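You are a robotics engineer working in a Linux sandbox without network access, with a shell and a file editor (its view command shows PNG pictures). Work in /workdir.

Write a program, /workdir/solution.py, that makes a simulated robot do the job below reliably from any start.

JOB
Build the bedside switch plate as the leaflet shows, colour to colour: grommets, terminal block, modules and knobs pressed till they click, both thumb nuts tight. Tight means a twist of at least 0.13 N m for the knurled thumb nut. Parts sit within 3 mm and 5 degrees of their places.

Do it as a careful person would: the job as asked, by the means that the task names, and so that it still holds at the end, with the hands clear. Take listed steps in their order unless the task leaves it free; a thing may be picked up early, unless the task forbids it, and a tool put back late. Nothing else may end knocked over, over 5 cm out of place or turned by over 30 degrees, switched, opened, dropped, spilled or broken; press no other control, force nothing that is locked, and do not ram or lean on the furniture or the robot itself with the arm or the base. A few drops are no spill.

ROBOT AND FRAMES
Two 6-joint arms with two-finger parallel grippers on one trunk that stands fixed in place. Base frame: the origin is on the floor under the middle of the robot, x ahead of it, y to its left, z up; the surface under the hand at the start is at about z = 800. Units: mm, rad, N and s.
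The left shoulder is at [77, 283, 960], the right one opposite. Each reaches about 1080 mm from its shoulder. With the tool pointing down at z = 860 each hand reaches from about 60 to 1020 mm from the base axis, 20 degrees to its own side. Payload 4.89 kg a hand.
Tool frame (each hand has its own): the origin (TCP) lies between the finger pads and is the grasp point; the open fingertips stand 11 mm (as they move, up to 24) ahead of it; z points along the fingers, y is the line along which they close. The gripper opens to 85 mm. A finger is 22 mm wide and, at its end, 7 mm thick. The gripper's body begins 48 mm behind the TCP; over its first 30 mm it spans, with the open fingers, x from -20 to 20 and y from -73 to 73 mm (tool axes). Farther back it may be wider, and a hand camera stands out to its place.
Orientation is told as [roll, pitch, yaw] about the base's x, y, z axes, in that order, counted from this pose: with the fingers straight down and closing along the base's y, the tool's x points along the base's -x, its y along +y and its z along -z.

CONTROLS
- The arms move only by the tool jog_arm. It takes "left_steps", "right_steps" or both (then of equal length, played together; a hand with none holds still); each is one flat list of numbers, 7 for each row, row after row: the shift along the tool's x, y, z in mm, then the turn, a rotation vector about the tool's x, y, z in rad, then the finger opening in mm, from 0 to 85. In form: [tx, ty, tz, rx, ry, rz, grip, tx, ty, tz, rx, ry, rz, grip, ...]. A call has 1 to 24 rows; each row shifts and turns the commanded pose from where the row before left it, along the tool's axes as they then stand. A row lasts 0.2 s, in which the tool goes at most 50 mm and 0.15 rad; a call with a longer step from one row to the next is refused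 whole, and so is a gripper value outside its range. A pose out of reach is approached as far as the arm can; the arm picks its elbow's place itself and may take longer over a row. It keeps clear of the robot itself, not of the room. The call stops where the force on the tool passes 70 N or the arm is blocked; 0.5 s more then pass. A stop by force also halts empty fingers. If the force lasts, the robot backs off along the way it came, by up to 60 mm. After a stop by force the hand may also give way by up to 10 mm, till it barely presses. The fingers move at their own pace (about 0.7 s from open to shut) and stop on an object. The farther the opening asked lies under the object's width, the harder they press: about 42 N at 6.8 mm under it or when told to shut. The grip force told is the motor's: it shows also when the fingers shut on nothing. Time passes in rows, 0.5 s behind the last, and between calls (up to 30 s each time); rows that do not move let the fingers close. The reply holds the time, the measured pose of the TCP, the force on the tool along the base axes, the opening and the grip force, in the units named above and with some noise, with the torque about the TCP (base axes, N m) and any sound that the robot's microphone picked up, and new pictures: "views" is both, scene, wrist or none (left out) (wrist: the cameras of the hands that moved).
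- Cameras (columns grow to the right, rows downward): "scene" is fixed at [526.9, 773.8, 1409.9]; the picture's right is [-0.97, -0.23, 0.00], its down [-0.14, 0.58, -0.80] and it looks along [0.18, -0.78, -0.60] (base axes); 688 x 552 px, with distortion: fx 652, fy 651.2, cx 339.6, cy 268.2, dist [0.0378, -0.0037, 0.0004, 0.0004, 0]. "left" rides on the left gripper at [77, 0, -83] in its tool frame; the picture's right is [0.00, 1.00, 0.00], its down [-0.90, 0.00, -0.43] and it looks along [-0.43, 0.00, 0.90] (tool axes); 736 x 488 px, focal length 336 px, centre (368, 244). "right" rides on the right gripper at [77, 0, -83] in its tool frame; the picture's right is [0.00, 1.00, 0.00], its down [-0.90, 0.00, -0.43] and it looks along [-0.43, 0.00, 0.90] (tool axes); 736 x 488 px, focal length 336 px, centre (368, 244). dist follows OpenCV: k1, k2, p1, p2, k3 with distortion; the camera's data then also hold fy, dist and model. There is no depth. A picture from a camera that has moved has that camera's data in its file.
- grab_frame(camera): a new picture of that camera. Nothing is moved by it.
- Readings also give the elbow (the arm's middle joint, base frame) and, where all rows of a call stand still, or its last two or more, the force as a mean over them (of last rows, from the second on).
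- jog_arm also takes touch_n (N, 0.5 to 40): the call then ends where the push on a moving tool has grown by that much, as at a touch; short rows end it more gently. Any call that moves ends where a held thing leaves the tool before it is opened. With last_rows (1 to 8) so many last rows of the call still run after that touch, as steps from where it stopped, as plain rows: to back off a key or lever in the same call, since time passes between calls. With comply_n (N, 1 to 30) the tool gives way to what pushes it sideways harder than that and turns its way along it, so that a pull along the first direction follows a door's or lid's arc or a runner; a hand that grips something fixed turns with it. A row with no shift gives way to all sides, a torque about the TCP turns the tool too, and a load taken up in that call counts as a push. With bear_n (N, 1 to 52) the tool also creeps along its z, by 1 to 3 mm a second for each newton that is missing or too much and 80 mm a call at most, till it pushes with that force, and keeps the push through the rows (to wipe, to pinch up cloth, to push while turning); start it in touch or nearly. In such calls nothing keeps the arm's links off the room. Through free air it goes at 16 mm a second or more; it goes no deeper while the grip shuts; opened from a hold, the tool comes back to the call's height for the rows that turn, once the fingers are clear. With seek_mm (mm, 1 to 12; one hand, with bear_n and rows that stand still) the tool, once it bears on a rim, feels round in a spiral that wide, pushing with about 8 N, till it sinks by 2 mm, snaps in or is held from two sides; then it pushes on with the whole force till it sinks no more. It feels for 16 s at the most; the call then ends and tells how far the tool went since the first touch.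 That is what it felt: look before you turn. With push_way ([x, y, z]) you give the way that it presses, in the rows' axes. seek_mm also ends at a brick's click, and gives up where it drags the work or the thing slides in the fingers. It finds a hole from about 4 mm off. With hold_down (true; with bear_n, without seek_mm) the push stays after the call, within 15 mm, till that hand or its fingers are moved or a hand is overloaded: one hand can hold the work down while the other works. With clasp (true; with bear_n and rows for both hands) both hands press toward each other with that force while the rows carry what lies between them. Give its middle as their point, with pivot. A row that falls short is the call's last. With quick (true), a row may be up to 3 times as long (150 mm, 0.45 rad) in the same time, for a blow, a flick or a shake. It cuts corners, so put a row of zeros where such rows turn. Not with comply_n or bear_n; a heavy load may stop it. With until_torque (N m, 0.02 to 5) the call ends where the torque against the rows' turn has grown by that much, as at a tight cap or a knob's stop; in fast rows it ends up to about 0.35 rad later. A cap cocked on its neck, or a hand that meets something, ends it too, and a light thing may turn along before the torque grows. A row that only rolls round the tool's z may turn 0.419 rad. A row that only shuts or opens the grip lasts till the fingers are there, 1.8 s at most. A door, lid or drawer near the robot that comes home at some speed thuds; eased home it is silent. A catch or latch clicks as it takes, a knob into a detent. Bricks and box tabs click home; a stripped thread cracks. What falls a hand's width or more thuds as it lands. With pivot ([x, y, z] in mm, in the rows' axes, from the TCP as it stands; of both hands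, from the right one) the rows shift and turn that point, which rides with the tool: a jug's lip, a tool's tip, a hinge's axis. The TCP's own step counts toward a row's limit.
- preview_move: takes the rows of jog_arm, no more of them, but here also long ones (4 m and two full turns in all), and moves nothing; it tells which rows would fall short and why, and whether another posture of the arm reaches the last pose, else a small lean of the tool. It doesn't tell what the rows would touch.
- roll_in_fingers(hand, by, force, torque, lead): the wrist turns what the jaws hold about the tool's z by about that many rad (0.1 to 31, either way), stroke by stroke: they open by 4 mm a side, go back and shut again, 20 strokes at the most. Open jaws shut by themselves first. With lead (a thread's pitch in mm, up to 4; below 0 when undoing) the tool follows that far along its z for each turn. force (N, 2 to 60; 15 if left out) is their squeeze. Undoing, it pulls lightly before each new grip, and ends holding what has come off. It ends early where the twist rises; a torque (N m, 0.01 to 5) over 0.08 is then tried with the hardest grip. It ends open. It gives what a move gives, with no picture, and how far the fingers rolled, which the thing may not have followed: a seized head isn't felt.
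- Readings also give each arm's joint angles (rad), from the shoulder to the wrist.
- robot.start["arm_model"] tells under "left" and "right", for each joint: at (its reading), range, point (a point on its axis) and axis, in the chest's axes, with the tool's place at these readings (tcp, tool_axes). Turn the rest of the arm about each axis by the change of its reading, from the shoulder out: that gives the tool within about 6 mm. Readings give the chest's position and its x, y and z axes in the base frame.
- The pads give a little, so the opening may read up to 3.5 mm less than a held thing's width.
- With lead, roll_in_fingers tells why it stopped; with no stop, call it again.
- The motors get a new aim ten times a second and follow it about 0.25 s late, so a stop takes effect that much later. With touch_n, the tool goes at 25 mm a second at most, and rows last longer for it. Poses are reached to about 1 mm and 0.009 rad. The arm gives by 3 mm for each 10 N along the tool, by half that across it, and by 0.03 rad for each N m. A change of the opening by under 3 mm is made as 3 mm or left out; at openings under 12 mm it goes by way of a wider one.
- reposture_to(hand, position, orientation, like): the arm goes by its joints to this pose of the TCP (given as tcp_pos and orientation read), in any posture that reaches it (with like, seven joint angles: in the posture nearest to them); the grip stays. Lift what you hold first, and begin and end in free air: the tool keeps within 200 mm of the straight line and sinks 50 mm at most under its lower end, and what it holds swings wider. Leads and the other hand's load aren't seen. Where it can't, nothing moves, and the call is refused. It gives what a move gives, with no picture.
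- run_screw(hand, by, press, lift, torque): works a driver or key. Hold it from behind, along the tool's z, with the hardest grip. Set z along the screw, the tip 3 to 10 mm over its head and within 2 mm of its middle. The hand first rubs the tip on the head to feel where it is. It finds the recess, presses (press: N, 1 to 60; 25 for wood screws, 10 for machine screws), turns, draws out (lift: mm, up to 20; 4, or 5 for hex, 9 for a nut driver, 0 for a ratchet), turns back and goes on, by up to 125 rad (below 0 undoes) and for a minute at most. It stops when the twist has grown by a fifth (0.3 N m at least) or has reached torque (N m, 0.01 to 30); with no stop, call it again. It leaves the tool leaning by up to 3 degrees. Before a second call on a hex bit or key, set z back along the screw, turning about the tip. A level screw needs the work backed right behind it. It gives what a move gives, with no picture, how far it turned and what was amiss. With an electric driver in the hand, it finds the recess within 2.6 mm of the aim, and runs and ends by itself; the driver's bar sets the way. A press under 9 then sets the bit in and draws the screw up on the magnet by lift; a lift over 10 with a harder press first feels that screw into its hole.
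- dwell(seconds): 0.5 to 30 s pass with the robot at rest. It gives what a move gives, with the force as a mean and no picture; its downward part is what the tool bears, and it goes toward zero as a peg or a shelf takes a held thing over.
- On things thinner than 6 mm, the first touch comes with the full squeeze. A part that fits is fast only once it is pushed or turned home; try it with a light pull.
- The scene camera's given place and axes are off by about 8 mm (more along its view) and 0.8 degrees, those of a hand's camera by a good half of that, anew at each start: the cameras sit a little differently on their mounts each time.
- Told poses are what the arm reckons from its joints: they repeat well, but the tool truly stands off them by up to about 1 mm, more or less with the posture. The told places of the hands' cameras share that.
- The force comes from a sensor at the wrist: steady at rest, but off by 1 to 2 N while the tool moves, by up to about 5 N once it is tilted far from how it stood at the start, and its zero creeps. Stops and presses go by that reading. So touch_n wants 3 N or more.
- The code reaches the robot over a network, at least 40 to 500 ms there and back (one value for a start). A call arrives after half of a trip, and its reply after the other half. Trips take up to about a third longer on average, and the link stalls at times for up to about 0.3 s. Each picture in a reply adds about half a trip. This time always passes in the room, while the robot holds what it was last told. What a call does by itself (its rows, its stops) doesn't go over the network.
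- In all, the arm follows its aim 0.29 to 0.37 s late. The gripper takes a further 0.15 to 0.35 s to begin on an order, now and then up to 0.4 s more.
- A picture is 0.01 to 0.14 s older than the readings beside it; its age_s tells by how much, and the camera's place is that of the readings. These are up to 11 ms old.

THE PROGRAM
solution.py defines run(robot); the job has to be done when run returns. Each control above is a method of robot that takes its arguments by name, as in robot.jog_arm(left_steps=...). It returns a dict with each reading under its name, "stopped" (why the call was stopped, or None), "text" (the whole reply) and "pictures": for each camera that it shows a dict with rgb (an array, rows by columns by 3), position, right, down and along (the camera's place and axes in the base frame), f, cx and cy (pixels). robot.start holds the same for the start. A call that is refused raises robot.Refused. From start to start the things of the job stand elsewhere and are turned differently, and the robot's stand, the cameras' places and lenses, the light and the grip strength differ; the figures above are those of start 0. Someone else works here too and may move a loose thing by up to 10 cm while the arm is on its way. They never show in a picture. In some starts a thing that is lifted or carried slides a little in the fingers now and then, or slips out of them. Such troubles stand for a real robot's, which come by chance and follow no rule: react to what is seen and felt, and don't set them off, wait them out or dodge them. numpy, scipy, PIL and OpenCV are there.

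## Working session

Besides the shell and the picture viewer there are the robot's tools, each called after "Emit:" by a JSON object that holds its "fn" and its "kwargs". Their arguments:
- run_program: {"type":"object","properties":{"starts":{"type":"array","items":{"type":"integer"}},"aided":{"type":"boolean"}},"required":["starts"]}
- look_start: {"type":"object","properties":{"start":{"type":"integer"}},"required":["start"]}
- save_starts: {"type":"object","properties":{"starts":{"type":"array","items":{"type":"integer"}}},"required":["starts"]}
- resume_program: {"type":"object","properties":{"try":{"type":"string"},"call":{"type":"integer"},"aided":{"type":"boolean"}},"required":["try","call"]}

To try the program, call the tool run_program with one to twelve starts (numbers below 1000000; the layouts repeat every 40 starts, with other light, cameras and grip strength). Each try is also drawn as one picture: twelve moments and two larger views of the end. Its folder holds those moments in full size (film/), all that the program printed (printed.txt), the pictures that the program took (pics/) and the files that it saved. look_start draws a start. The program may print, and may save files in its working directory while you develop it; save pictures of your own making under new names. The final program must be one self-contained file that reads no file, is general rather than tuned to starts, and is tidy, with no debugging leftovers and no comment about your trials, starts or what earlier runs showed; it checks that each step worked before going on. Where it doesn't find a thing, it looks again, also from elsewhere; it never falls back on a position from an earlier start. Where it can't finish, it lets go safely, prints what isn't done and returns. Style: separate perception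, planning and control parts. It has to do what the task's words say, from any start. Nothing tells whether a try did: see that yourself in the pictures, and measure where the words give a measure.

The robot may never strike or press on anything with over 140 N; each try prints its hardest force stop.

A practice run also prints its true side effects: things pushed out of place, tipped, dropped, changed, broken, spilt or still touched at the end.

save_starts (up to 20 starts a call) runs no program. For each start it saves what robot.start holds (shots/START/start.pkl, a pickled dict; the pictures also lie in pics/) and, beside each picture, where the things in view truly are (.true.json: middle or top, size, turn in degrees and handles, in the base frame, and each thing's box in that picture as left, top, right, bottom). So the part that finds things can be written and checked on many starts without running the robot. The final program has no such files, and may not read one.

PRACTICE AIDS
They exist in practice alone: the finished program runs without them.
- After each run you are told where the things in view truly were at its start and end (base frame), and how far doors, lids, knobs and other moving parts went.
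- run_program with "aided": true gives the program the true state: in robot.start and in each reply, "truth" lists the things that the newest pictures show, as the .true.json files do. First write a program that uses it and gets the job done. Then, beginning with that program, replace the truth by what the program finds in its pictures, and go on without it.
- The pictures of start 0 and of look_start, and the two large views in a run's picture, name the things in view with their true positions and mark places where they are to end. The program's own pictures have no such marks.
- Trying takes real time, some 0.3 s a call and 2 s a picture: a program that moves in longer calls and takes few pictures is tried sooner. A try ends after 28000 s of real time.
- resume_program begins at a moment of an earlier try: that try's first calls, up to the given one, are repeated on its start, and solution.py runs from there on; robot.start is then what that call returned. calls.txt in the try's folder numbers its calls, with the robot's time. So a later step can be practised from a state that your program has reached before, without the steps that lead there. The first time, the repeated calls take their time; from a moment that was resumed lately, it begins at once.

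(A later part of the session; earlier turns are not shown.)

```bash
cd /workdir; cat src/10_geom.py src/20_kit.py
```

```text
"""Builds the bedside switch plate with a two-armed robot.

Parts of this file: geometry, the kit, perception, planning, control and the job.
Units are mm, rad and N; poses are in the robot's base frame unless said otherwise.
"""
import functools
import itertools
import math

import cv2
import numpy as np
from scipy import fft, ndimage
from scipy.spatial.transform import Rotation


# ======================================================================================
# Geometry
# ======================================================================================

def vec(*values):
    return np.array(values, float)


EX, EY, UP = np.eye(3)
SIDES = (1, -1)
TOOL_DOWN = np.diag([-1.0, 1.0, -1.0])


def norm(v):
    return float(np.linalg.norm(v))


def unit(v):
    return v / (np.linalg.norm(v, axis=-1, keepdims=True) + 1e-12)


def turn(rotation_vector):
    return Rotation.from_rotvec(rotation_vector).as_matrix()


def turn_vector(matrix):
    return Rotation.from_matrix(matrix).as_rotvec()


def angle_between(a, b):
    return math.acos(min(1.0, max(-1.0, float(a @ b))))


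def turn_onto(a, b):
    """The least turn that takes the unit vector a to b."""
    return turn(unit(np.cross(a, b)) * angle_between(a, b))


def axes_from(z, x):
    """Right-handed axes with the given z and with x as near as can be to the given x."""
    z = unit(z)
    x = unit(x - z * (x @ z))
    return np.column_stack([x, np.cross(z, x), z])


class Pose:
    """A rigid placement: R holds the axes as columns, p is the origin."""

    def __init__(self, R=None, p=(0, 0, 0)):
        self.R = np.eye(3) if R is None else R
        self.p = np.array(p, float)

    def __matmul__(self, other):
        return Pose(self.R @ other.R, self.R @ other.p + self.p)

    def inverse(self):
        return Pose(self.R.T, -self.R.T @ self.p)

    def place(self, points):
        return np.asarray(points, float) @ self.R.T + self.p

    def local(self, points):
        return (np.asarray(points, float) - self.p) @ self.R

    def shifted(self, shift):
        return Pose(self.R, self.p + shift)

    def turned(self, rotation_vector, about):
        R = turn(rotation_vector)
        return Pose(R @ self.R, R @ (self.p - about) + about)

    def toward(self, other, share):
        return Pose(turn(turn_vector(other.R @ self.R.T) * share) @ self.R, self.p + (other.p - self.p) * share)

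    def angle_to(self, other):
        return math.acos(min(1.0, max(-1.0, (np.sum(self.R * other.R) - 1) / 2)))

    @property
    def z(self):
        return self.R[:, 2]


class Solids:
    """Boxes and cylinders, stacked so that many points are tested against them at once."""

    def __init__(self, axes=(), middles=(), halves=(), rounds=()):
        self.axes = np.reshape(axes, (-1, 3, 3))
        self.middles = np.reshape(middles, (-1, 3))
        self.halves = np.reshape(halves, (-1, 3))
        self.rounds = np.array(rounds, bool)

    def __add__(self, other):
        return Solids(*map(np.concatenate, zip(self._arrays(), other._arrays())))

    def _arrays(self):
        return self.axes, self.middles, self.halves, self.rounds

    def _local(self, points):
        return (points[None] - self.middles[:, None]) @ self.axes

    def at(self, pose):
        return Solids(pose.R @ self.axes, pose.place(self.middles), self.halves, self.rounds)

    def grown(self, margin):
        return Solids(self.axes, self.middles, self.halves + margin, self.rounds)

    def _chosen(self, keep):
        return Solids(*(array[keep] for array in self._arrays()))

    def near(self, point, radius):
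        return self._chosen(self._distances(point[None])[:, 0] < radius)

    def over(self, height):
        """Those that reach higher than this."""
        return self._chosen(self.middles[:, 2] + (np.abs(self.axes[:, 2]) * self.halves).sum(1) > height)

    def _distances(self, points):
        local = self._local(points)
        over = np.abs(local) - self.halves[:, None]
        radial = np.hypot(local[self.rounds, :, 0], local[self.rounds, :, 1])
        over[self.rounds, :, 0] = radial - self.halves[self.rounds, :1]
        over[self.rounds, :, 1] = -np.inf
        return np.linalg.norm(np.maximum(over, 0), axis=2) + np.minimum(over.max(2), 0)

    def distance(self, points):
        """Each point's distance from the nearest solid; below zero inside one."""
        return self._distances(points).min(0, initial=np.inf)

    def top(self, points):
        """The height of the highest of these upright solids over or under each point."""
        tops = np.zeros(points.shape[:-1])
        for axes, middle, half in zip(self.axes, self.middles, self.halves):
            covers = (np.abs((points - middle) @ axes[:, :2]) < half[:2]).all(-1)
            tops = np.maximum(tops, covers * (middle[2] + half[2]))
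        return tops

    def corners(self):
        """For each solid, points whose hull it is."""
        box = vec(*itertools.product(SIDES, repeat=3))
        prism = vec(*((math.cos(a), math.sin(a), z) for a in np.arange(16) * math.pi / 8 for z in SIDES))
        return [middle + ((prism if is_round else box) * half) @ axes.T
                for axes, middle, half, is_round in zip(*self._arrays())]

    def hide(self, points, eye):
        """Which points have a solid between them and the eye."""
        start = self._local(points)
        ray = unit(self._local(eye[None]) - start) + 1e-9
        low, high = (-self.halves[:, None] - start) / ray, (self.halves[:, None] - start) / ray
        enter, leave = np.minimum(low, high).max(2), np.maximum(low, high).min(2)
        flat_start, flat_ray = start[self.rounds, :, :2], ray[self.rounds, :, :2]
        a, b = (flat_ray ** 2).sum(2), (flat_start * flat_ray).sum(2)
        c = (flat_start ** 2).sum(2) - self.halves[self.rounds, :1] ** 2
        root = np.sqrt(np.maximum(b * b - a * c, 0))
        enter[self.rounds] = np.maximum(enter[self.rounds], (-b - root) / a)
        leave[self.rounds] = np.minimum(leave[self.rounds], (-b + root) / a)
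        length = np.linalg.norm(eye - points, axis=1)
        return (np.minimum(leave, length) - np.maximum(enter, 0) > 0.3).any(0)


def span(x, y, z):
    """The box that spans these three ranges."""
    ranges = np.array([x, y, z], float)
    return Solids(np.eye(3), ranges.mean(1), np.abs(np.diff(ranges)) / 2, [False])


def slab(size_x, size_y, z, x=0, y=0):
    return span((x - size_x / 2, x + size_x / 2), (y - size_y / 2, y + size_y / 2), z)


def drum(diameter, z, x=0, y=0):
    box = slab(diameter, diameter, z, x, y)
    return Solids(box.axes, box.middles, box.halves, [True])


def joined(solids):
    return sum(solids, Solids())


def rectangle(size_x, size_y, z, x=0, y=0):
    """The sides of a level rectangle, as pairs of end points."""
    corners = vec(x, y, z) + vec((1, 1, 0), (-1, 1, 0), (-1, -1, 0), (1, -1, 0)) * (size_x / 2, size_y / 2, 0)
    return list(zip(corners, np.roll(corners, 1, 0)))


def circle(diameter, z, x=0, y=0):
    """A level circle, as short tangents given by their end points."""
    count = max(10, round(1.5 * diameter))
    angles = np.arange(count) * 2 * math.pi / count
    outward = np.column_stack([np.cos(angles), np.sin(angles), 0 * angles])
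    points, along = vec(x, y, z) + outward * diameter / 2, np.cross(UP, outward) * 0.1
    return list(zip(points - along, points + along))


# ======================================================================================
# The kit
# ======================================================================================

class Shape:
    """What a thing looks like: solids with sharp edges, smooth ones, and lines drawn on them."""

    def __init__(self, solids, lines=(), smooth=Solids(), spacing=2.0):
        self.sharp, self.solids, self.spacing = solids, solids + smooth, spacing
        self.low = (self.solids.middles - self.solids.halves).min(0)
        self.high = (self.solids.middles + self.solids.halves).max(0)
        self.middle = (self.low + self.high) / 2
        self.radius = norm(self.high - self.middle)
        lines = list(lines)
        for (x, y, z), (a, b, c), is_round in zip(solids.middles, solids.halves, solids.rounds):
            if is_round:
                lines += circle(2 * a, z - c, x, y) + circle(2 * a, z + c, x, y)
            else:
                bottom, top = rectangle(2 * a, 2 * b, z - c, x, y), rectangle(2 * a, 2 * b, z + c, x, y)
                lines += bottom + top + [(below[0], above[0]) for below, above in zip(bottom, top)]
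        self.points, self.tangents = self._sampled(lines)

    def _sampled(self, lines):
        points, tangents = [np.zeros((0, 3))], [np.zeros((0, 3))]
        for a, b in lines:
            count = max(1, int(norm(b - a) / self.spacing))
            points.append(a + np.outer((np.arange(count) + 0.5) / count, b - a))
            tangents.append(np.tile(unit(b - a), (count, 1)))
        return np.vstack(points), np.vstack(tangents)

    def edges(self, eye):
        """Points and tangents of the edges that the shape does not itself hide from this eye."""
        flanks = []
        for middle, half in zip(self.sharp.middles[self.sharp.rounds], self.sharp.halves[self.sharp.rounds]):
            toward = (eye - middle) * (1, 1, 0)
            if norm(toward) > 1.5 * half[0]:
                for sign in (-1, 1):
                    flank = middle + turn(UP * sign * math.acos(half[0] / norm(toward))) @ unit(toward) * half[0]
                    flanks.append((flank - UP * half[2], flank + UP * half[2]))
        points, tangents = self._sampled(flanks)
        points, tangents = np.vstack([self.points, points]), np.vstack([self.tangents, tangents])
        shown = ~self.solids.hide(points, eye)
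        return points[shown], tangents[shown]


class Kind:
    """A kind of part. Its frame has its origin under its middle and lies as the box's when fitted."""

    def __init__(self, name, colour, shape, waist, sunk, entry, rest=0, clicks=False,
                 host=None, body=None, marks=(), hole=None, keyed=False, web=None):
        self.name, self.colour, self.shape = name, colour, shape
        self.waist = waist                      # the solid that the fingers take
        self.web = web                          # the bar between two windows, which they can take instead
        self.sunk = sunk                        # the height that the fingers leave free to fit it
        self.entry = entry                      # how far over its seat it meets what takes it
        self.rest = rest                        # how far over its seat it rests till it is made fast
        self.clicks = clicks
        self.host = host                        # the loosely fitted part that sets where it goes
        self.body = body or shape.solids        # the solids that have its colour
        self.marks = marks                      # (point, colour) on its top face
        self.hole = hole                        # the height of the end opposite a blind hole
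        self.keyed = keyed                      # whether a half turn about z matters
        self.round = bool(waist.rounds[0])
        self.long = shape.radius > 60
        self.corners = np.vstack(shape.solids.corners())

    def alike(self, a, b):
        """The angle between two sets of axes, for all that can be seen of the part."""
        if self.round:
            return angle_between(a[:, 2], b[:, 2])
        turns = [np.eye(3)] if self.keyed else [np.eye(3), np.diag([-1, -1, 1])]
        return math.acos(min(1, max(max(np.trace(a.T @ b @ half) - 1 for half in turns) / 2, -1)))

    def faces(self):
        """The part's own directions that point up when it rests on level ground."""
        return [UP, EX, -UP] if self.round else [UP, EX, EY, -UP]

    def nearest_face(self, up):
        faces = [UP, -UP, unit(up * (1, 1, 0) + 1e-6 * EX)] if self.round else [*np.eye(3), *-np.eye(3)]
        return max(faces, key=lambda face: face @ up)


# Heights in the back box's frame, whose origin is the middle of its floor; x points to the stripe.
TABLE, BOARD, BASE, RIM, PLATE_TOP, STUD_TOP = -33.0, -21.0, -3.0, 25.0, 49.0, 58.0
STUD_Y, WEB = 68, 7
BOX_HEIGHT = 800 - TABLE
SLOTS = {"white": 42, "red": 14, "blue": -14, "black": -42}

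STRIPE = slab(16, 200, (BASE, BASE), x=44.1)
STUDS = joined(drum(4.7, (RIM, STUD_TOP), y=STUD_Y * side) for side in SIDES)
STEEL = slab(56, 160, (BASE, RIM))
CLEATS = joined(span((x * a, x * b), (y * c, y * d), (BOARD, BOARD + 9))
                for x in SIDES for y in SIDES for a, b, c, d in ((56, 67, 76, 117), (26, 56, 106, 117)))
BACK_BOX = Shape(
    joined([slab(110, 210, (BOARD, BASE)), slab(51, 155, (BASE, 0)), STUDS]
           + [span((25 * side, 28 * side), (-80, 80), (BASE, RIM)) for side in SIDES]
           + [span((-28, 28), (77 * side, 80 * side), (BASE, RIM)) for side in SIDES]
           + [span((-9, 9), (61 * side, 77 * side), (RIM - 3, RIM)) for side in SIDES]
           + [drum(20, (0, 3.5), y=40 * side) for side in SIDES]),
    lines=rectangle(16, 200, BASE, x=44.1) + circle(16, 3.5, y=40) + circle(16, 3.5, y=-40), spacing=4.0)
WORK_BOARD = Shape(slab(280, 720, (TABLE, BOARD), x=10), spacing=10.0)
TABLE_TOP = slab(3000, 3000, (TABLE - 50, TABLE))


def windows(size_x, size_y, z):
    holes = circle(6.3, z, y=STUD_Y) + circle(6.3, z, y=-STUD_Y)
    return holes + [side for y in SLOTS.values() for side in rectangle(size_x, size_y, z, y=y)]


def module_kind(name, colour, top=Solids(), lines=()):
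    body = slab(26, 19.2, (0, 15.2)) + slab(33.8, 23.7, (15.2, 26.8)) + slab(22.8, 18.6, (26.8, 31.4))
    return Kind(name, colour, Shape(body + top, lines), slab(34, 24, (15, 27)), sunk=17.5, entry=15, rest=4,
                clicks=True, host=FRAME, body=body)


def knob_kind(colour):
    side = drum(22, (0, 14.6))
    shape = Shape(side, circle(7, 0), drum(19, (14.6, 16)))
    return Kind(colour + " knob", colour, shape, side, sunk=3.5, entry=11, rest=6.5, clicks=True, host=PLATE, hole=16)


GROMMET = Kind(
    "grommet", "black",
    Shape(drum(18.9, (4.8, 14.3)), circle(16.7, 16) + circle(5.5, 16) + circle(11, 0) + circle(5.5, 0),
          drum(11, (0, 2.4)) + drum(14, (2.4, 4.8)) + drum(16.7, (14.3, 16))),
    drum(19, (4.8, 14.3)), sunk=7.5, entry=5, rest=1, clicks=True)
BLOCK = Kind(
    "terminal block", "green",
    Shape(slab(14, 30, (0, 14.8)), [line for y in (-9, 0, 9) for line in circle(5, 14.8, y=y)]),
    slab(14, 30, (0, 15)), sunk=5.5, entry=7, rest=2, clicks=True,
    marks=[((0, y, 15), "brass") for y in (-9, 0, 9)])
FRAME = Kind(
    "grid frame", "white",
    Shape(slab(45.8, 150, (0, 8)),
          windows(27, 21.1, 8) + windows(27, 21.1, 0)
          + [line for y in SLOTS.values() for side in SIDES for line in rectangle(5, 22, 8, 20 * side, y)[1::2]],
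          spacing=3.0),
    slab(46, 150, (0, 8)), sunk=0.3, entry=33, keyed=True, web=slab(27, WEB, (2, 8)),
    body=joined([slab(46, 22, (0, 8), y=64 * side) for side in SIDES] + [slab(46, 7, (4, 8), y=y) for y in (-28, 0, 28)]
                + [slab(4, 106, (4, 8), x=15.5 * side) for side in SIDES]),
    marks=[((20 * side, SLOTS[colour] + y, 8), colour) for colour in ("red", "blue") for side in SIDES for y in (-5, 5)])
PLATE = Kind(
    "faceplate", "brass",
    Shape(slab(56, 160, (0, 23.6)), windows(24.5, 21, 23.6) + rectangle(50, 154, 0), spacing=3.0),
    slab(56, 160, (0, 23)), sunk=7, entry=21, web=slab(24.5, WEB, (19.6, 23.6)))
NUT = Kind(
    "thumb nut", "brass",
    Shape(drum(18.9, (0, 11.4)), circle(5.5, 0), drum(13, (11.4, 12.9)) + drum(6, (12.9, 14))),
    drum(19, (0, 11.4)), sunk=3.5, entry=9, rest=5, hole=14)
SHAFT = drum(5.7, (31.4, 43.2))
PORTS = [line for side in SIDES for line in rectangle(5.4, 12.6, 31.4, x=4.7 * side)]
MODULES = [module_kind("rocker switch", "white"), module_kind("red dimmer", "red", SHAFT),
           module_kind("blue dimmer", "blue", SHAFT), module_kind("charger", "black", lines=PORTS)]
KNOBS = [knob_kind("red"), knob_kind("blue")]

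# The leaflet's steps, in order: what goes where in the box's frame.
LEAFLET = ([(GROMMET, vec(0, 40 * side, 0)) for side in SIDES]
           + [(BLOCK, vec(0, 0, 0)), (FRAME, vec(0, 0, RIM))]
           + [(kind, vec(0, SLOTS[kind.colour], 18)) for kind in MODULES]
           + [(PLATE, vec(0, 0, RIM))]
           + [(NUT, vec(0, STUD_Y * side, PLATE_TOP)) for side in SIDES]
           + [(kind, vec(0, SLOTS[kind.colour], 51)) for kind in KNOBS])
```

```bash
cd /workdir; cat src/30_perception.py
```

```text
# ======================================================================================
# Perception
# ======================================================================================

CAMERA = Pose(axes_from(vec(-0.43, 0, 0.903), EY), (76.8, 0, -83))     # in the tool frame

# A finger as boxes: half its width, its thickness, and from where to where behind its tip.
FINGER = ((11, 7.5, 6, 0), (11.5, 12, 24, 5), (12, 18, 45, 23), (19.5, 33, 95, 38))


def tip_length(opening):
    """How far the fingertips stand ahead of the TCP; the fingers swing on links."""
    return math.sqrt(57.1 ** 2 - (opening / 2 - 4.9) ** 2) - 33.0


def gripper_solids(opening):
    tip, inner = tip_length(opening), opening / 2
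    fingers = [span((-half, half), (side * inner, side * (inner + thick)), (tip - back, tip - front))
               for side in SIDES for half, thick, back, front in FINGER]
    return joined(fingers) + slab(76, 90, (-150, -62))


def ramp(values, zero, one):
    return np.clip((values - zero) / (one - zero), 0, 1)


def fill_hull(image, pixels, value):
    corners = np.round((np.clip(pixels, -5000, 5000) - 0.5) * 8).astype(np.int32)
    cv2.fillConvexPoly(image, cv2.convexHull(corners), value, shift=3)


class Mount:
    """How a hand camera truly sits, seen from where it is told to be, and its colour cast."""

    def __init__(self):
        self.error = Pose()
        self.cast = np.zeros(2)


class View:
    """One picture from a hand camera."""

    def __init__(self, picture, mount, opening):
        self.told = Pose(axes_from(vec(*picture["along"]), vec(*picture["right"])), picture["position"])
        self.mount, self.tool = mount, self.told @ CAMERA.inverse()
        self.focal, self.centre = picture["f"], vec(picture["cx"], picture["cy"])
        self.rgb = np.array(picture["rgb"], np.uint8)
        self.size = vec(*self.rgb.shape[1::-1])
        self.colours = None
        self.gripper = gripper_solids(opening).grown(1.5).at(self.tool)
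        tone = cv2.GaussianBlur(16 * np.sqrt(self.rgb.astype(np.float32) + 4), (0, 0), 0.7)
        dx, dy = (cv2.Scharr(tone, -1, *order, scale=1 / 32) for order in ((1, 0), (0, 1)))
        self.slopes = np.dstack([(dx * dx).mean(2), (dx * dy).mean(2), (dy * dy).mean(2)])
        self.grain = max(0.6, 4 * float(np.median(self.slopes[::4, ::4, 0] + self.slopes[::4, ::4, 2])))

    @property
    def camera(self):
        return self.told @ self.mount.error

    def project(self, points):
        local = self.camera.local(points)
        return local[..., :2] / np.maximum(local[..., 2:], 1) * self.focal + self.centre

    def rays(self, pixels):
        flat = (np.asarray(pixels, float) - self.centre) / self.focal
        return unit(np.concatenate([flat, np.ones_like(flat[..., :1])], -1) @ self.camera.R.T)

    def shows(self, points, others):
        pixels = self.project(points)
        inside = ((pixels > 3) & (pixels < self.size - 4)).all(1)
        return inside & ~(others + self.gripper).hide(points, self.camera.p)

    def read(self, image, pixels):
        """The image's values at a two-dimensional array of pixel places."""
        if not pixels.size:
            return np.zeros(pixels.shape[:2] + image.shape[2:])
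        places = (pixels - 0.5).astype(np.float32)
        return cv2.remap(image, places, None, cv2.INTER_LINEAR, borderMode=cv2.BORDER_REPLICATE)

    def paint(self, image, solids, value):
        for corners in solids.corners():
            if (self.camera.local(corners)[:, 2] > 1).any():
                fill_hull(image, self.project(corners), value)
        return image

    def shades(self):
        """Per pixel, on a log scale: brightness, red against green, and blue against green."""
        level = np.log(cv2.GaussianBlur(self.rgb.astype(np.float32), (0, 0), 1.0) + 6)
        return np.dstack([level.mean(2), level[..., ::2] - level[..., 1:2] - np.float32(self.mount.cast)])

    def sort_colours(self, covered):
        """Notes for each colour of the kit how much each pixel has it; covered hides the ground."""
        shades = self.shades()
        light, red, blue = cv2.split(shades)
        warmth = red - blue
        bare = self.paint((np.hypot(red, blue) < 0.33).astype(np.uint8), covered + self.gripper, 0)[::6, ::6]
        nearest = tuple(ndimage.distance_transform_edt(bare == 0, return_distances=False, return_indices=True))
        width = int(np.clip(130 / 6 * self.focal / max(self.camera.p[2] - 800, 1), 15, 61)) | 1

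        def over_ground(image, scale, offset):
            coarse = cv2.convertScaleAbs(cv2.blur(image, (5, 5))[::6, ::6][nearest] + offset, alpha=scale)
            ground = cv2.medianBlur(coarse, width).astype(np.float32) / scale - offset
            return image - cv2.resize(ground, image.shape[::-1])

        lighter, warmer = over_ground(light, 45, 0), over_ground(cv2.blur(warmth, (3, 3)), 200, 0.5)
        tests = {
            "red": [ramp(red, 0.5, 0.75)],
            "blue": [ramp(blue - red, 0.25, 0.5)],
            "green": [ramp(-red, 0.05, 0.2), ramp(-blue, 0.2, 0.4)],
            "brass": [ramp(-blue, 0.3, 0.5), ramp(red, -0.1, 0.05), ramp(red, 0.6, 0.45)],
            "black": [ramp(-lighter, 0.42, 0.7), ramp(np.hypot(red, blue), 0.4, 0.25)],
            "white": [ramp(warmth, 0.02, 0.06), ramp(warmth, 0.26, 0.2), ramp(lighter, -0.65, -0.45),
                      ramp(np.abs(red + blue), 0.25, 0.15),
                      ramp(np.abs(warmer) / 0.045 + np.maximum(lighter, 0) / 0.25, 0.6, 1.4)],
        }
        self.colours = {name: (255 * np.min(ramps, 0)).astype(np.uint8) for name, ramps in tests.items()}

    def edge_power(self, pixels, normals):
        """The squared slope across the edges with these normals, and how edge-like it is (0 to 1)."""
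        slopes = self.read(self.slopes, pixels)
        x, y = normals[:, :1], normals[:, 1:]
        across = np.maximum(slopes[..., 0] * x * x + 2 * slopes[..., 1] * x * y + slopes[..., 2] * y * y, 0)
        along = np.maximum(slopes[..., 0] + slopes[..., 2] - across, 0)
        return across, across / (across + 4 * along + self.grain)


class Trace:
    """A shape's edges in one view, each with the picture's edges that lie near it."""

    def __init__(self, view, shape, pose, others):
        self.view = view
        points, tangents = shape.edges(pose.local(view.camera.p))
        points, tangents = pose.place(points), tangents @ pose.R.T
        shown = view.shows(points, others)
        self.points = points[shown]
        self.pixels = view.project(self.points)
        along = unit(view.project(self.points + 0.1 * tangents[shown]) - self.pixels)
        self.normals = np.column_stack([-along[:, 1], along[:, 0]])

    def peaks(self, reach, shift=0):
        """Offsets along the normals and strengths of the picture's edges within reach."""
        steps = np.arange(-math.ceil(reach) - 1, math.ceil(reach) + 2)
        places = (self.pixels + shift)[:, None] + self.normals[:, None] * steps[:, None]
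        power, strength = self.view.edge_power(places, self.normals)
        level = np.log(power + 1e-3)
        before, here, after = level[:, :-2], level[:, 1:-1], level[:, 2:]
        is_peak = (here > before) & (here >= after)
        fraction = np.where(is_peak, (after - before) / (4 * here - 2 * before - 2 * after + 1e-6), 0)
        return steps[1:-1] + fraction + (self.normals * shift).sum(1)[:, None], strength[:, 1:-1] * is_peak

    def best_shift(self, reach):
        """The shift in the picture, within reach, that lays the most edges on edges."""
        steps = np.arange(-reach, reach + 0.1, 1.0)
        shifts = np.stack(np.meshgrid(steps, steps), -1).reshape(-1, 2)
        strength = self.view.edge_power(self.pixels[:, None] + shifts, self.normals)[1]
        return shifts[strength.sum(0).argmax()]

    def sensitivity(self, about):
        """Pixels along each normal for a shift and a turn of the shape, and of the camera."""
        camera = self.view.camera
        local = camera.local(self.points)
        inward = -(self.normals * local[:, :2]).sum(1) / local[:, 2]
        seen = np.column_stack([self.normals, inward]) * self.view.focal / local[:, 2:]
        world = seen @ camera.R.T
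        return np.hstack([world, np.cross(self.points - about, world), -seen, -np.cross(local, seen)])

    def support(self):
        offsets, strengths = self.peaks(2)
        return (strengths * np.exp(-0.5 * (offsets / 0.9) ** 2)).max(1)


def belief(shift, tilt, axes=np.eye(3), pivot=np.zeros(3)):
    """The weight of a guess at a pose, from its spreads in mm and rad along and about the axes.

    The spreads hold for the pivot, which is given from the shape's middle.
    """
    both = np.kron(np.eye(2), axes)
    both[3:, :3] = np.cross(pivot, axes.T).T
    return both @ np.diag(1 / np.hstack([np.ones(3) * shift, np.ones(3) * tilt]) ** 2) @ both.T


def fit(shape, guess, weight, views, others, reaches=(5, 3, 2), search=0, mount=None, start=None):
    """Moves a shape from a guess till its edges lie on those in the views.

    With search, each view is first matched by a shift of up to so many pixels.
    With mount, that camera's error is solved for as well.
    """
    pose, anchor = start or guess, guess.place(shape.middle)
    size = 12 if mount else 6
    prior = np.zeros((12, 12))
    prior[:6, :6], prior[6:, 6:] = weight, belief(5, 0.01)
    prior = prior[:size, :size]
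    for reach in reaches:
        about = pose.place(shape.middle)
        traces = [trace for trace in (Trace(view, shape, pose, others) for view in views) if len(trace.points) > 5]
        if not traces:
            break
        shifts = [trace.best_shift(search) if search else np.zeros(2) for trace in traces]
        offsets, strengths = map(np.vstack, zip(*(trace.peaks(reach, shift) for trace, shift in zip(traces, shifts))))
        rows = np.vstack([trace.sensitivity(about) for trace in traces])[:, :size]
        expected = np.hstack([trace.normals @ shift for trace, shift in zip(traces, shifts)])
        strayed = np.hstack([about - anchor, turn_vector(pose.R @ guess.R.T)]
                            + ([mount.error.p, turn_vector(mount.error.R)] if mount else []))
        for spread in np.geomspace(0.6 * reach, max(0.25 * reach, 0.6), 5):
            pull = strengths * np.exp(-0.5 * ((offsets - expected[:, None]) / spread) ** 2)
            share = pull / (pull.sum(1, keepdims=True) + 0.15)
            step = np.linalg.solve(rows.T @ (rows * share.sum(1)[:, None]) + prior,
                                   rows.T @ (share * offsets).sum(1) - prior @ strayed)
            expected = rows @ step
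        pose, search = pose.turned(step[3:6], about).shifted(step[:3]), 0
        if mount:
            mount.error = mount.error @ Pose(turn(step[9:]), step[6:9])
    return pose
```

```bash
cd /workdir; cat src/35_scene.py
```

```text
def support(shape, pose, views, others):
    """The share of the shape's visible edges that the views show where the pose puts them."""
    shown = np.hstack([Trace(view, shape, pose, others).support() for view in views])
    return float(shown.sum() / max(len(shown), 15))


def spot_box(view):
    """The back box's rough pose from its blue stripe, and how well its edges bear that out."""
    _, red, blue = cv2.split(view.shades())
    grid = np.stack(np.meshgrid(np.arange(400, 1150, 2.0), np.arange(-450, 450, 2.0), [BOX_HEIGHT + BASE]), -1)[:, :, 0]
    blueness = view.read(np.clip(blue - red, -0.2, 0.6), view.project(grid))
    stripes = cv2.blur(blueness, (6, 96)) - cv2.blur(blueness, (22, 124))
    peaks = stripes == ndimage.maximum_filter(stripes, 31)
    found = []
    for place in grid[peaks][np.argsort(-stripes[peaks])[:3]]:
        guess = Pose(None, place - STRIPE.middles[0])
        pose = fit(BACK_BOX, guess, belief((15, 15, 8), (0.02, 0.02, 0.04)), [view], Solids(), (4, 3, 2), search=25)
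        ray = pose.p - view.camera.p
        level = pose.p + ray * (BOX_HEIGHT - pose.p[2]) / ray[2]
        found.append((support(BACK_BOX, pose, [view], Solids()), Pose(axes_from(UP, pose.R[:, 0]), level)))
    return max(found, key=lambda pair: pair[0])


def calibrate(mount, views, guess):
    """Solves for a camera's mount and colour cast and the box's pose. Returns the last and its support."""
    found = []
    for depth in (-9, 0, 9):
        pose, mount.error = guess, Pose(None, UP * depth)
        for search in (40, 8):
            pose = fit(BACK_BOX, guess, belief((12, 12, 1), (0.003, 0.003, 0.03)), views, Solids(), (4, 4, 3, 2),
                       search, mount, pose)
        found.append((support(BACK_BOX, pose, views, Solids()), pose, mount.error))
    share, pose, mount.error = max(found, key=lambda trial: trial[0])
    grey = pose.place(list(itertools.product(range(-115, 135, 8), range(-345, 345, 8), [BOARD])))
    mount.cast = np.zeros(2)
    mount.cast = np.median(np.vstack([
        view.read(view.shades(), view.project(grey[view.shows(grey, BACK_BOX.solids.grown(12).at(pose))])[None])[0]
        for view in views]), 0)[1:]
    return share, pose


def track(shape, expected, tight, loose, views, others):
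    """A shape's pose and support: as expected within the tight belief, unless it clearly lies elsewhere."""
    kept = fit(shape, expected, tight, views, others, (4, 3, 2, 2))
    moved = fit(shape, expected, loose, views, others, (7, 5, 3, 2), search=16)
    kept_share, moved_share = (support(shape, pose, views, others) for pose in (kept, moved))
    return (moved, moved_share) if moved_share > kept_share + 0.08 else (kept, kept_share)


def in_hand(shape, expected, view, others):
    """A held part's pose: as it was taken, unless it has clearly sunk or swung between the fingers."""
    axes, pivot = view.tool.R, view.tool.place(UP * 15) - expected.place(shape.middle)
    return track(shape, expected, belief((0.5, 0.2, 0.08), (0.002, 0.004, 0.002), axes, pivot),
                 belief((0.08, 0.2, 3), (0.002, 0.002 * shape.radius, 0.002), axes, pivot), [view], others)[0]


class Patch:
    """A view's evidence for a colour (-1 to 1), on a grid that faces the camera through a point."""

    def __init__(self, view, evidence, centre, radius, cell):
        self.cell, self.distance = cell, norm(centre - view.camera.p)
        self.frame = Pose(axes_from(centre - view.camera.p, view.camera.R[:, 0]), centre)
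        self.half = math.ceil(radius / cell)
        steps = np.arange(-self.half, self.half + 1) * cell
        points = self.frame.place(np.stack([*np.meshgrid(steps, steps), np.zeros((len(steps),) * 2)], -1))
        pixels = view.project(points)
        self.values = view.read(evidence, pixels) * ((pixels > 0) & (pixels < view.size)).all(2)

    def cells(self, points):
        local = self.frame.local(points)
        return local[..., :2] * (self.distance / self.cell) / (self.distance + local[..., 2:])

    def silhouettes(self, hulls):
        """One image for each pose; hulls holds, for each solid, its corners in all the poses."""
        images = np.zeros((len(hulls[0]), *self.values.shape), np.float32)
        for corners in hulls:
            for image, pixels in zip(images, self.cells(corners) + self.half + 0.5):
                fill_hull(image, pixels, 1)
        return images

    def cover(self, hulls, places):
        """The evidence that each pose's silhouette covers when it is shifted to each place."""
        size = (fft.next_fast_len(2 * self.half + 1, True),) * 2
        sums = fft.irfft2(fft.rfft2(self.silhouettes(hulls), size).conj() * fft.rfft2(self.values, size), size)
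        columns, rows = np.round(self.cells(places)).astype(int).T % size[0]
        return sums[:, rows, columns] * self.cell ** 2


@functools.lru_cache(maxsize=None)
def attitudes(kind):
    """Sets of axes to try for a loose part: one for each face to rest on, and some in which it leans."""
    groups = [[up] for up in kind.faces()]
    if kind.long:
        groups += [[turn(EY * roll) @ turn(EX * pitch) @ UP for roll in rolls for pitch in (0, 0.25, 0.5)]
                   for rolls in ((-0.3, 0, 0.3), (-0.6, 0.6), (-0.95, 0.95))]
    else:
        for polars in np.radians([(22.5, 45, 67.5), (112.5, 135, 157.5)]):
            counts = [1 if kind.round else 2 * round(3.5 * math.sin(polar)) for polar in polars]
            groups.append([turn(UP * math.pi * i / count) @ turn(EY * polar) @ UP
                           for polar, count in zip(polars, counts) for i in range(count)])
        if not kind.round:
            groups.append([turn(UP * math.pi * i / 8) @ EX for i in (1, 2, 3, 5, 6, 7)])
    step = 0.085 if kind.long else min(0.3, 5 / kind.shape.radius)

    def headings(up):
        whole = 2 * math.pi if abs(up[2]) < 1 or kind.keyed else step if kind.round else math.pi
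        level = axes_from(up, vec(0.6, 0.8, 0.01)).T
        return [turn(UP * yaw) @ level for yaw in np.linspace(0, whole, math.ceil(whole / step), endpoint=False)]

    return [np.array([R for up in ups for R in headings(up)]) for ups in groups]


class Sighting:
    """A loose part where it was last seen."""

    def __init__(self, kind, pose, score=0.0, edges=0.0, fill=0.0):
        self.kind, self.pose, self.score, self.edges, self.fill = kind, pose, score, edges, fill

    @property
    def middle(self):
        return self.pose.place(self.kind.shape.middle)

    @property
    def sure(self):
        return self.edges > 0.25 and self.fill > 0.35 and self.score > 0.58

    def solids(self):
        return self.kind.shape.solids.at(self.pose)

    def bounds(self):
        corners = self.pose.place(self.kind.corners)
        return span(*zip(corners.min(0), corners.max(0)))


def darkness(view, pose):
    """On a log scale, how much darker the view is at the pose's origin than all round it."""
    spokes = np.array([turn(UP * math.pi * i / 6) @ EX for i in range(12)])
    inner, outer = view.read(view.rgb, view.project(pose.place([1.2 * spokes, 6.3 * spokes]))).max(2) + 6.0
    return math.log(np.percentile(outer, 20) / np.median(inner))


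def best_of(sightings):
    return max(sightings, key=lambda sighting: sighting.score, default=None)


class Finder:
    """Looks for one kind of part in some views, passing over the colour that known solids explain."""

    def __init__(self, scene, kind, views, explained):
        self.scene, self.kind, self.views = scene, kind, views
        self.others = scene.solids()
        self.evidence = {}
        for view in views:
            evidence = view.colours[kind.colour] / np.float32(127.5) - 1
            self.evidence[view] = view.paint(evidence, explained.grown(1.5) + view.gripper, 0)

    def likely_places(self):
        """Places over the ground that have the colour in most of the views, the best first."""
        points = self.scene.ground + UP * min(11, self.kind.shape.high[2])
        total, seen = np.zeros(points.shape[:2]), np.full(points.shape[:2], 0.01)
        for view in self.views:
            pixels = view.project(points)
            value = view.read(self.evidence[view], pixels) * ((pixels > 0) & (pixels < view.size)).all(2)
            total += np.maximum(value, 0)
            seen += value != 0
        radius = self.kind.shape.radius / self.scene.CELL
        density = ndimage.gaussian_filter(total / np.maximum(seen, 1), 0.4 * radius)
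        peaks = (density == ndimage.maximum_filter(density, int(radius) | 1)) & (density > 0.15)
        return points[peaks][np.argsort(-density[peaks])]

    def best_views(self, place):
        around = place + 0.6 * self.kind.shape.radius * vec(EX, -EX, EY, -EY, UP * 0.1)
        ranked = sorted(((view.shows(around, self.others).mean(), view) for view in self.views),
                        key=lambda pair: norm(pair[1].camera.p - place) / (pair[0] + 0.01) ** 2)
        return [view for share, view in ranked[:3] if share > 0.5]

    def scan(self, place, views):
        """For each way to lie, the unlike poses near a place whose silhouettes best cover the colour."""
        kind, middle = self.kind, self.kind.shape.middle
        cell, stray = (3.5, 55) if kind.long else (1.3, 12)
        steps = np.arange(-stray, stray + 0.1, max(cell, 1.5))
        places = place + vec(*itertools.product(steps, steps, np.arange(-6, 13, 3)))
        heights = (places[:, 2] - self.scene.fixed().top(places)).astype(np.float32)
        patches = [Patch(view, self.evidence[view], place, kind.shape.radius + stray, cell) for view in views]
        kept = []
        for group in attitudes(kind):
            found = []
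            for turns in np.array_split(group, math.ceil(len(group) / 40)):
                turned = [(corners - middle) @ turns.transpose(0, 2, 1) + place for corners in kind.body.corners()]
                resting = -((kind.corners - middle) @ turns[:, 2].T).min(0).astype(np.float32)
                cover = sum(patch.cover(turned, places) for patch in patches)
                cover -= 0.15 * kind.shape.radius * np.minimum(np.abs(heights - resting[:, None]), 6)
                found += [(row.max(), Pose(R, places[row.argmax()] - R @ middle)) for R, row in zip(turns, cover)]
            unlike = []
            for cover, pose in sorted(found, key=lambda pair: -pair[0]):
                if len(unlike) < 4 - kind.long and all(kind.alike(pose.R, other.R) > 0.55 for _, other in unlike):
                    unlike.append((cover, pose))
            kept += unlike
        best = max(cover for cover, _ in kept)
        return [pose for cover, pose in kept if cover > (0.8 if kind.long else 0.6) * best]

    def mark_agreement(self, pose, views):
        """How well the views show the part's marks and its hole on the ends that should have them."""
        kind, votes = self.kind, []
        others = self.others + kind.shape.solids.at(pose)
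        for view in views:
            facing = float(unit(view.camera.p - pose.p) @ pose.z)
            for point, colour in kind.marks:
                point = pose.place([point])
                if facing > 0.3 and view.shows(point, others)[0]:
                    votes.append(view.read(view.colours[colour], view.project(point)[None])[0, 0] / 127.5 - 1)
            if kind.hole and abs(facing) > 0.35:
                ends = kind.hole - vec(0, 1.3, 2.6) if facing > 0 else vec(0, 1.3, 2.6)
                hollow = max(darkness(view, pose.shifted(pose.z * end)) for end in ends)
                hollow = ramp(hollow, 0.12, 0.45)
                votes.append(facing ** 2 * (-3 * hollow if facing > 0 else 4 * hollow - 3))
        return float(np.sum(votes) / max(len(votes), 2))

    def judged(self, pose, views, bonus):
        kind, fills, spills = self.kind, [], []
        for view in views:
            patch = Patch(view, self.evidence[view], pose.place(kind.shape.middle), 1.1 * kind.shape.radius + 5, 1.0)
            inside = patch.silhouettes([corners[None] for corners in kind.body.at(pose).corners()])[0] > 0
            rim = ndimage.binary_dilation(inside, iterations=4) & ~inside
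            fills.append(patch.values[inside])
            spills.append(patch.values[rim])
        fill, spill = (np.maximum(values, 0).sum() / max(np.count_nonzero(values), 0.5 * len(values), 1)
                       for values in map(np.hstack, (fills, spills)))
        edges = support(kind.shape, pose, views, self.others)
        score = edges + 0.5 * (fill - spill) + 0.1 * self.mark_agreement(pose, views) + bonus
        score += 0.05 * (pose.z[2] > 0.95)
        return Sighting(kind, pose, score, edges, fill)

    def refined(self, pose, views):
        """The better of a free fit from this pose and one that rests flat."""
        shape = self.kind.shape
        reaches = (6, 4, 3, 2) if self.kind.long else (4, 3, 2)
        free = fit(shape, pose, belief(4, 0.3), views, self.others, reaches)
        found = [self.judged(free, views, 0)]
        flat = self.scene.settled(self.kind, free)
        if self.kind.alike(flat.R, free.R) < 0.45 and abs(flat.place(shape.middle)[2] - found[0].middle[2]) < 7:
            flat = fit(shape, flat, belief((4, 4, 0.5), (0.004, 0.004, 0.3)), views, self.others, (3, 2, 2))
            found.append(self.judged(flat, views, 0.04))
        return best_of(found)

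    def readings(self, place, guesses=()):
        """Readings of what lies at a place: the likeliest poses, refined, and the best of them turned round."""
        views, shape = self.best_views(place), self.kind.shape
        if not views:
            return []
        rough = [fit(shape, pose, belief(3, 0.1), views, self.others, (4, 3), search=3)
                 for pose in self.scan(place, views)]
        rough.sort(key=lambda pose: -self.judged(pose, views, 0).score)
        found = [self.refined(pose, views) for pose in [*rough[:4], *guesses]]
        if found:
            best = best_of(found)
            for axis in best.pose.R.T[:1 if self.kind.round else 3]:
                found.append(self.refined(best.pose.turned(axis * math.pi, best.middle), views))
        return found


class Scene:
    """What is known of the work place: the board, the box, the parts in it and the loose ones."""

    CELL = 3.0

    def __init__(self, box):
        self.box, self.board = box, box
        self.fitted, self.loose = [], []
        self.ground = None

    def built(self, without=None):
        return joined(kind.shape.solids.at(self.box @ Pose(None, seat))
                      for kind, seat in self.fitted if kind is not without)

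    def fixed(self):
        return BACK_BOX.solids.at(self.box) + self.built() + (WORK_BOARD.solids + CLEATS + TABLE_TOP).at(self.board)

    def holder(self, kind, views, hiding):
        """Follows the box, which may have slid, in these views; returns the frame of this kind's seats."""
        box, _ = track(BACK_BOX, self.box, belief((1, 1, 0.3), (0.002, 0.002, 0.006)),
                       belief((8, 8, 2), (0.01, 0.01, 0.03)), views, self.built() + hiding)
        level = Pose(axes_from(self.box.z, box.R[:, 0]), (*box.p[:2], self.box.p[2]))
        self.box, self.board = level, level @ self.box.inverse() @ self.board
        if not kind.host:
            return box
        seat = Pose(None, dict(self.fitted)[kind.host])
        others = BACK_BOX.solids.at(box) + self.built(kind.host) + hiding
        host = fit(kind.host.shape, box @ seat, belief((1, 1, 0.2), (0.001, 0.001, 0.01)), views, others, (4, 3, 2))
        return host @ seat.inverse()

    def seated(self, kind, seat, views):
        """The part in or just over its place as these views show it, in the box's frame; or None."""
        shape = kind.shape
        box = self.holder(kind, views, shape.solids.at(self.box @ Pose(None, seat)).grown(2))
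        self.survey(views)
        finder = Finder(self, kind, views, Solids())

        def in_place(sighting):
            pose = box.inverse() @ sighting.pose
            x, y, z = pose.p - seat
            return math.hypot(x, y) < 2.8 and -2 < z < kind.entry + 2 and kind.alike(pose.R, np.eye(3)) < 0.25

        weight = belief((1, 1, 2), (0.03, 0.03, 0.02))
        found = finder.readings(box.place(seat + shape.middle + UP * kind.rest))
        for height in np.arange(0, kind.entry + 1, 3):
            pose = fit(shape, box @ Pose(None, seat + UP * height), weight, views, finder.others)
            found.append(finder.judged(pose, views, 0))
        best = max(filter(in_place, found), key=lambda sighting: sighting.edges, default=None)
        if not best or best.edges < (0.55 if kind.long else 0.45 if kind.clicks else 0.35) or best.fill < 0.4:
            return None
        if any(other.edges > best.edges + 0.1 and other.score > best.score for other in found):
            return None
        return Sighting(kind, box.inverse() @ best.pose, best.score, best.edges, best.fill)

    def nearest(self, kind, place):
        found = [sighting for sighting in self.loose if sighting.kind is kind]
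        return min(found, key=lambda sighting: norm(sighting.middle - place), default=None)

    def solids(self):
        return self.fixed() + joined(sighting.solids() for sighting in self.loose)

    def settled(self, kind, pose):
        """The nearest pose in which a part rests flat on the ground under it."""
        R = turn_onto(pose.R @ kind.nearest_face(pose.R[2]), UP) @ pose.R
        middle = pose.place(kind.shape.middle)
        middle[2] = self.fixed().top(middle[None])[0] - ((kind.corners - kind.shape.middle) @ R[2]).min()
        return Pose(R, middle - R @ kind.shape.middle)

    def over_box(self, point, margin=0):
        return (np.abs(self.box.local(point)[:2]) < BACK_BOX.high[:2] + margin).all()

    def coloured(self, colour, strictly=False):
        """The known things that have this colour and, unless strictly, those that may show it in places."""
        own = {"blue": STRIPE, "white": STEEL + CLEATS, "black": STEEL, "brass": BACK_BOX.solids + CLEATS}
        solids = Solids() if strictly else own.get(colour, Solids()).at(self.box)
        things = [(kind, self.box @ Pose(None, seat)) for kind, seat in self.fitted]
        for kind, pose in things + [(sighting.kind, sighting.pose) for sighting in self.loose]:
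            in_places = ((kind.long and colour == "black") or (kind is FRAME and colour != "brass")
                         or (kind is BLOCK and colour == "brass"))
            if colour == kind.colour or (in_places and not strictly):
                solids += kind.shape.solids.at(pose)
        return solids

    def missing(self):
        """The kinds of which a part is neither fitted nor seen, the large ones first."""
        kinds = [kind for kind, _ in LEAFLET]
        for kind in [kind for kind, _ in self.fitted] + [sighting.kind for sighting in self.loose]:
            kinds.remove(kind)
        return sorted(kinds, key=lambda kind: -kind.shape.radius)

    def survey(self, views):
        """Maps the ground on which parts may lie, and sorts the views' colours."""
        grid = np.meshgrid(np.arange(-400, 156, self.CELL), np.arange(-500, 480, self.CELL), [0])
        self.ground = self.board.place(np.stack(grid, -1)[:, :, 0])
        self.ground[..., 2] = self.fixed().top(self.ground)
        for view in views:
            if view.colours is None:
                view.sort_colours(BACK_BOX.solids.at(self.box).grown(3) + CLEATS.at(self.board))

    def update(self, views, doubted=None, on_box=None):
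        """Checks the loose parts that these views show, and looks in them for the missing ones.

        One of the kind on_box is looked for in and on the box as well.
        """
        self.survey(views)
        for sighting in list(self.loose):
            self.loose.remove(sighting)
            kind = sighting.kind
            finder = Finder(self, kind, views, self.coloured(kind.colour, self.over_box(sighting.middle, 15)))
            showing = finder.best_views(sighting.middle)
            if sighting is doubted:
                sighting = best_of(finder.readings(sighting.middle, [sighting.pose]))
            elif len(showing) > 1:
                sighting = finder.refined(sighting.pose, showing)
            if sighting and sighting.sure:
                self.loose.append(sighting)
        for kind in self.missing():
            finder = Finder(self, kind, views, self.coloured(kind.colour))
            found = [sighting for place in finder.likely_places()[:5] for sighting in finder.readings(place)]
            best = best_of(found + (self.readings_on_box(kind, views) if kind is on_box else []))
            if best and best.sure:
                self.loose.append(best)

    def readings_on_box(self, kind, views):
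        finder = Finder(self, kind, views, self.coloured(kind.colour, strictly=True))
        if kind.long:
            places = self.box.place(list(itertools.product([0], (-70, 0, 70), (12, 31, 50))))
        else:
            places = [place for place in finder.likely_places() if self.over_box(place)][:5]
        return [sighting for place in places for sighting in finder.readings(place)]
```

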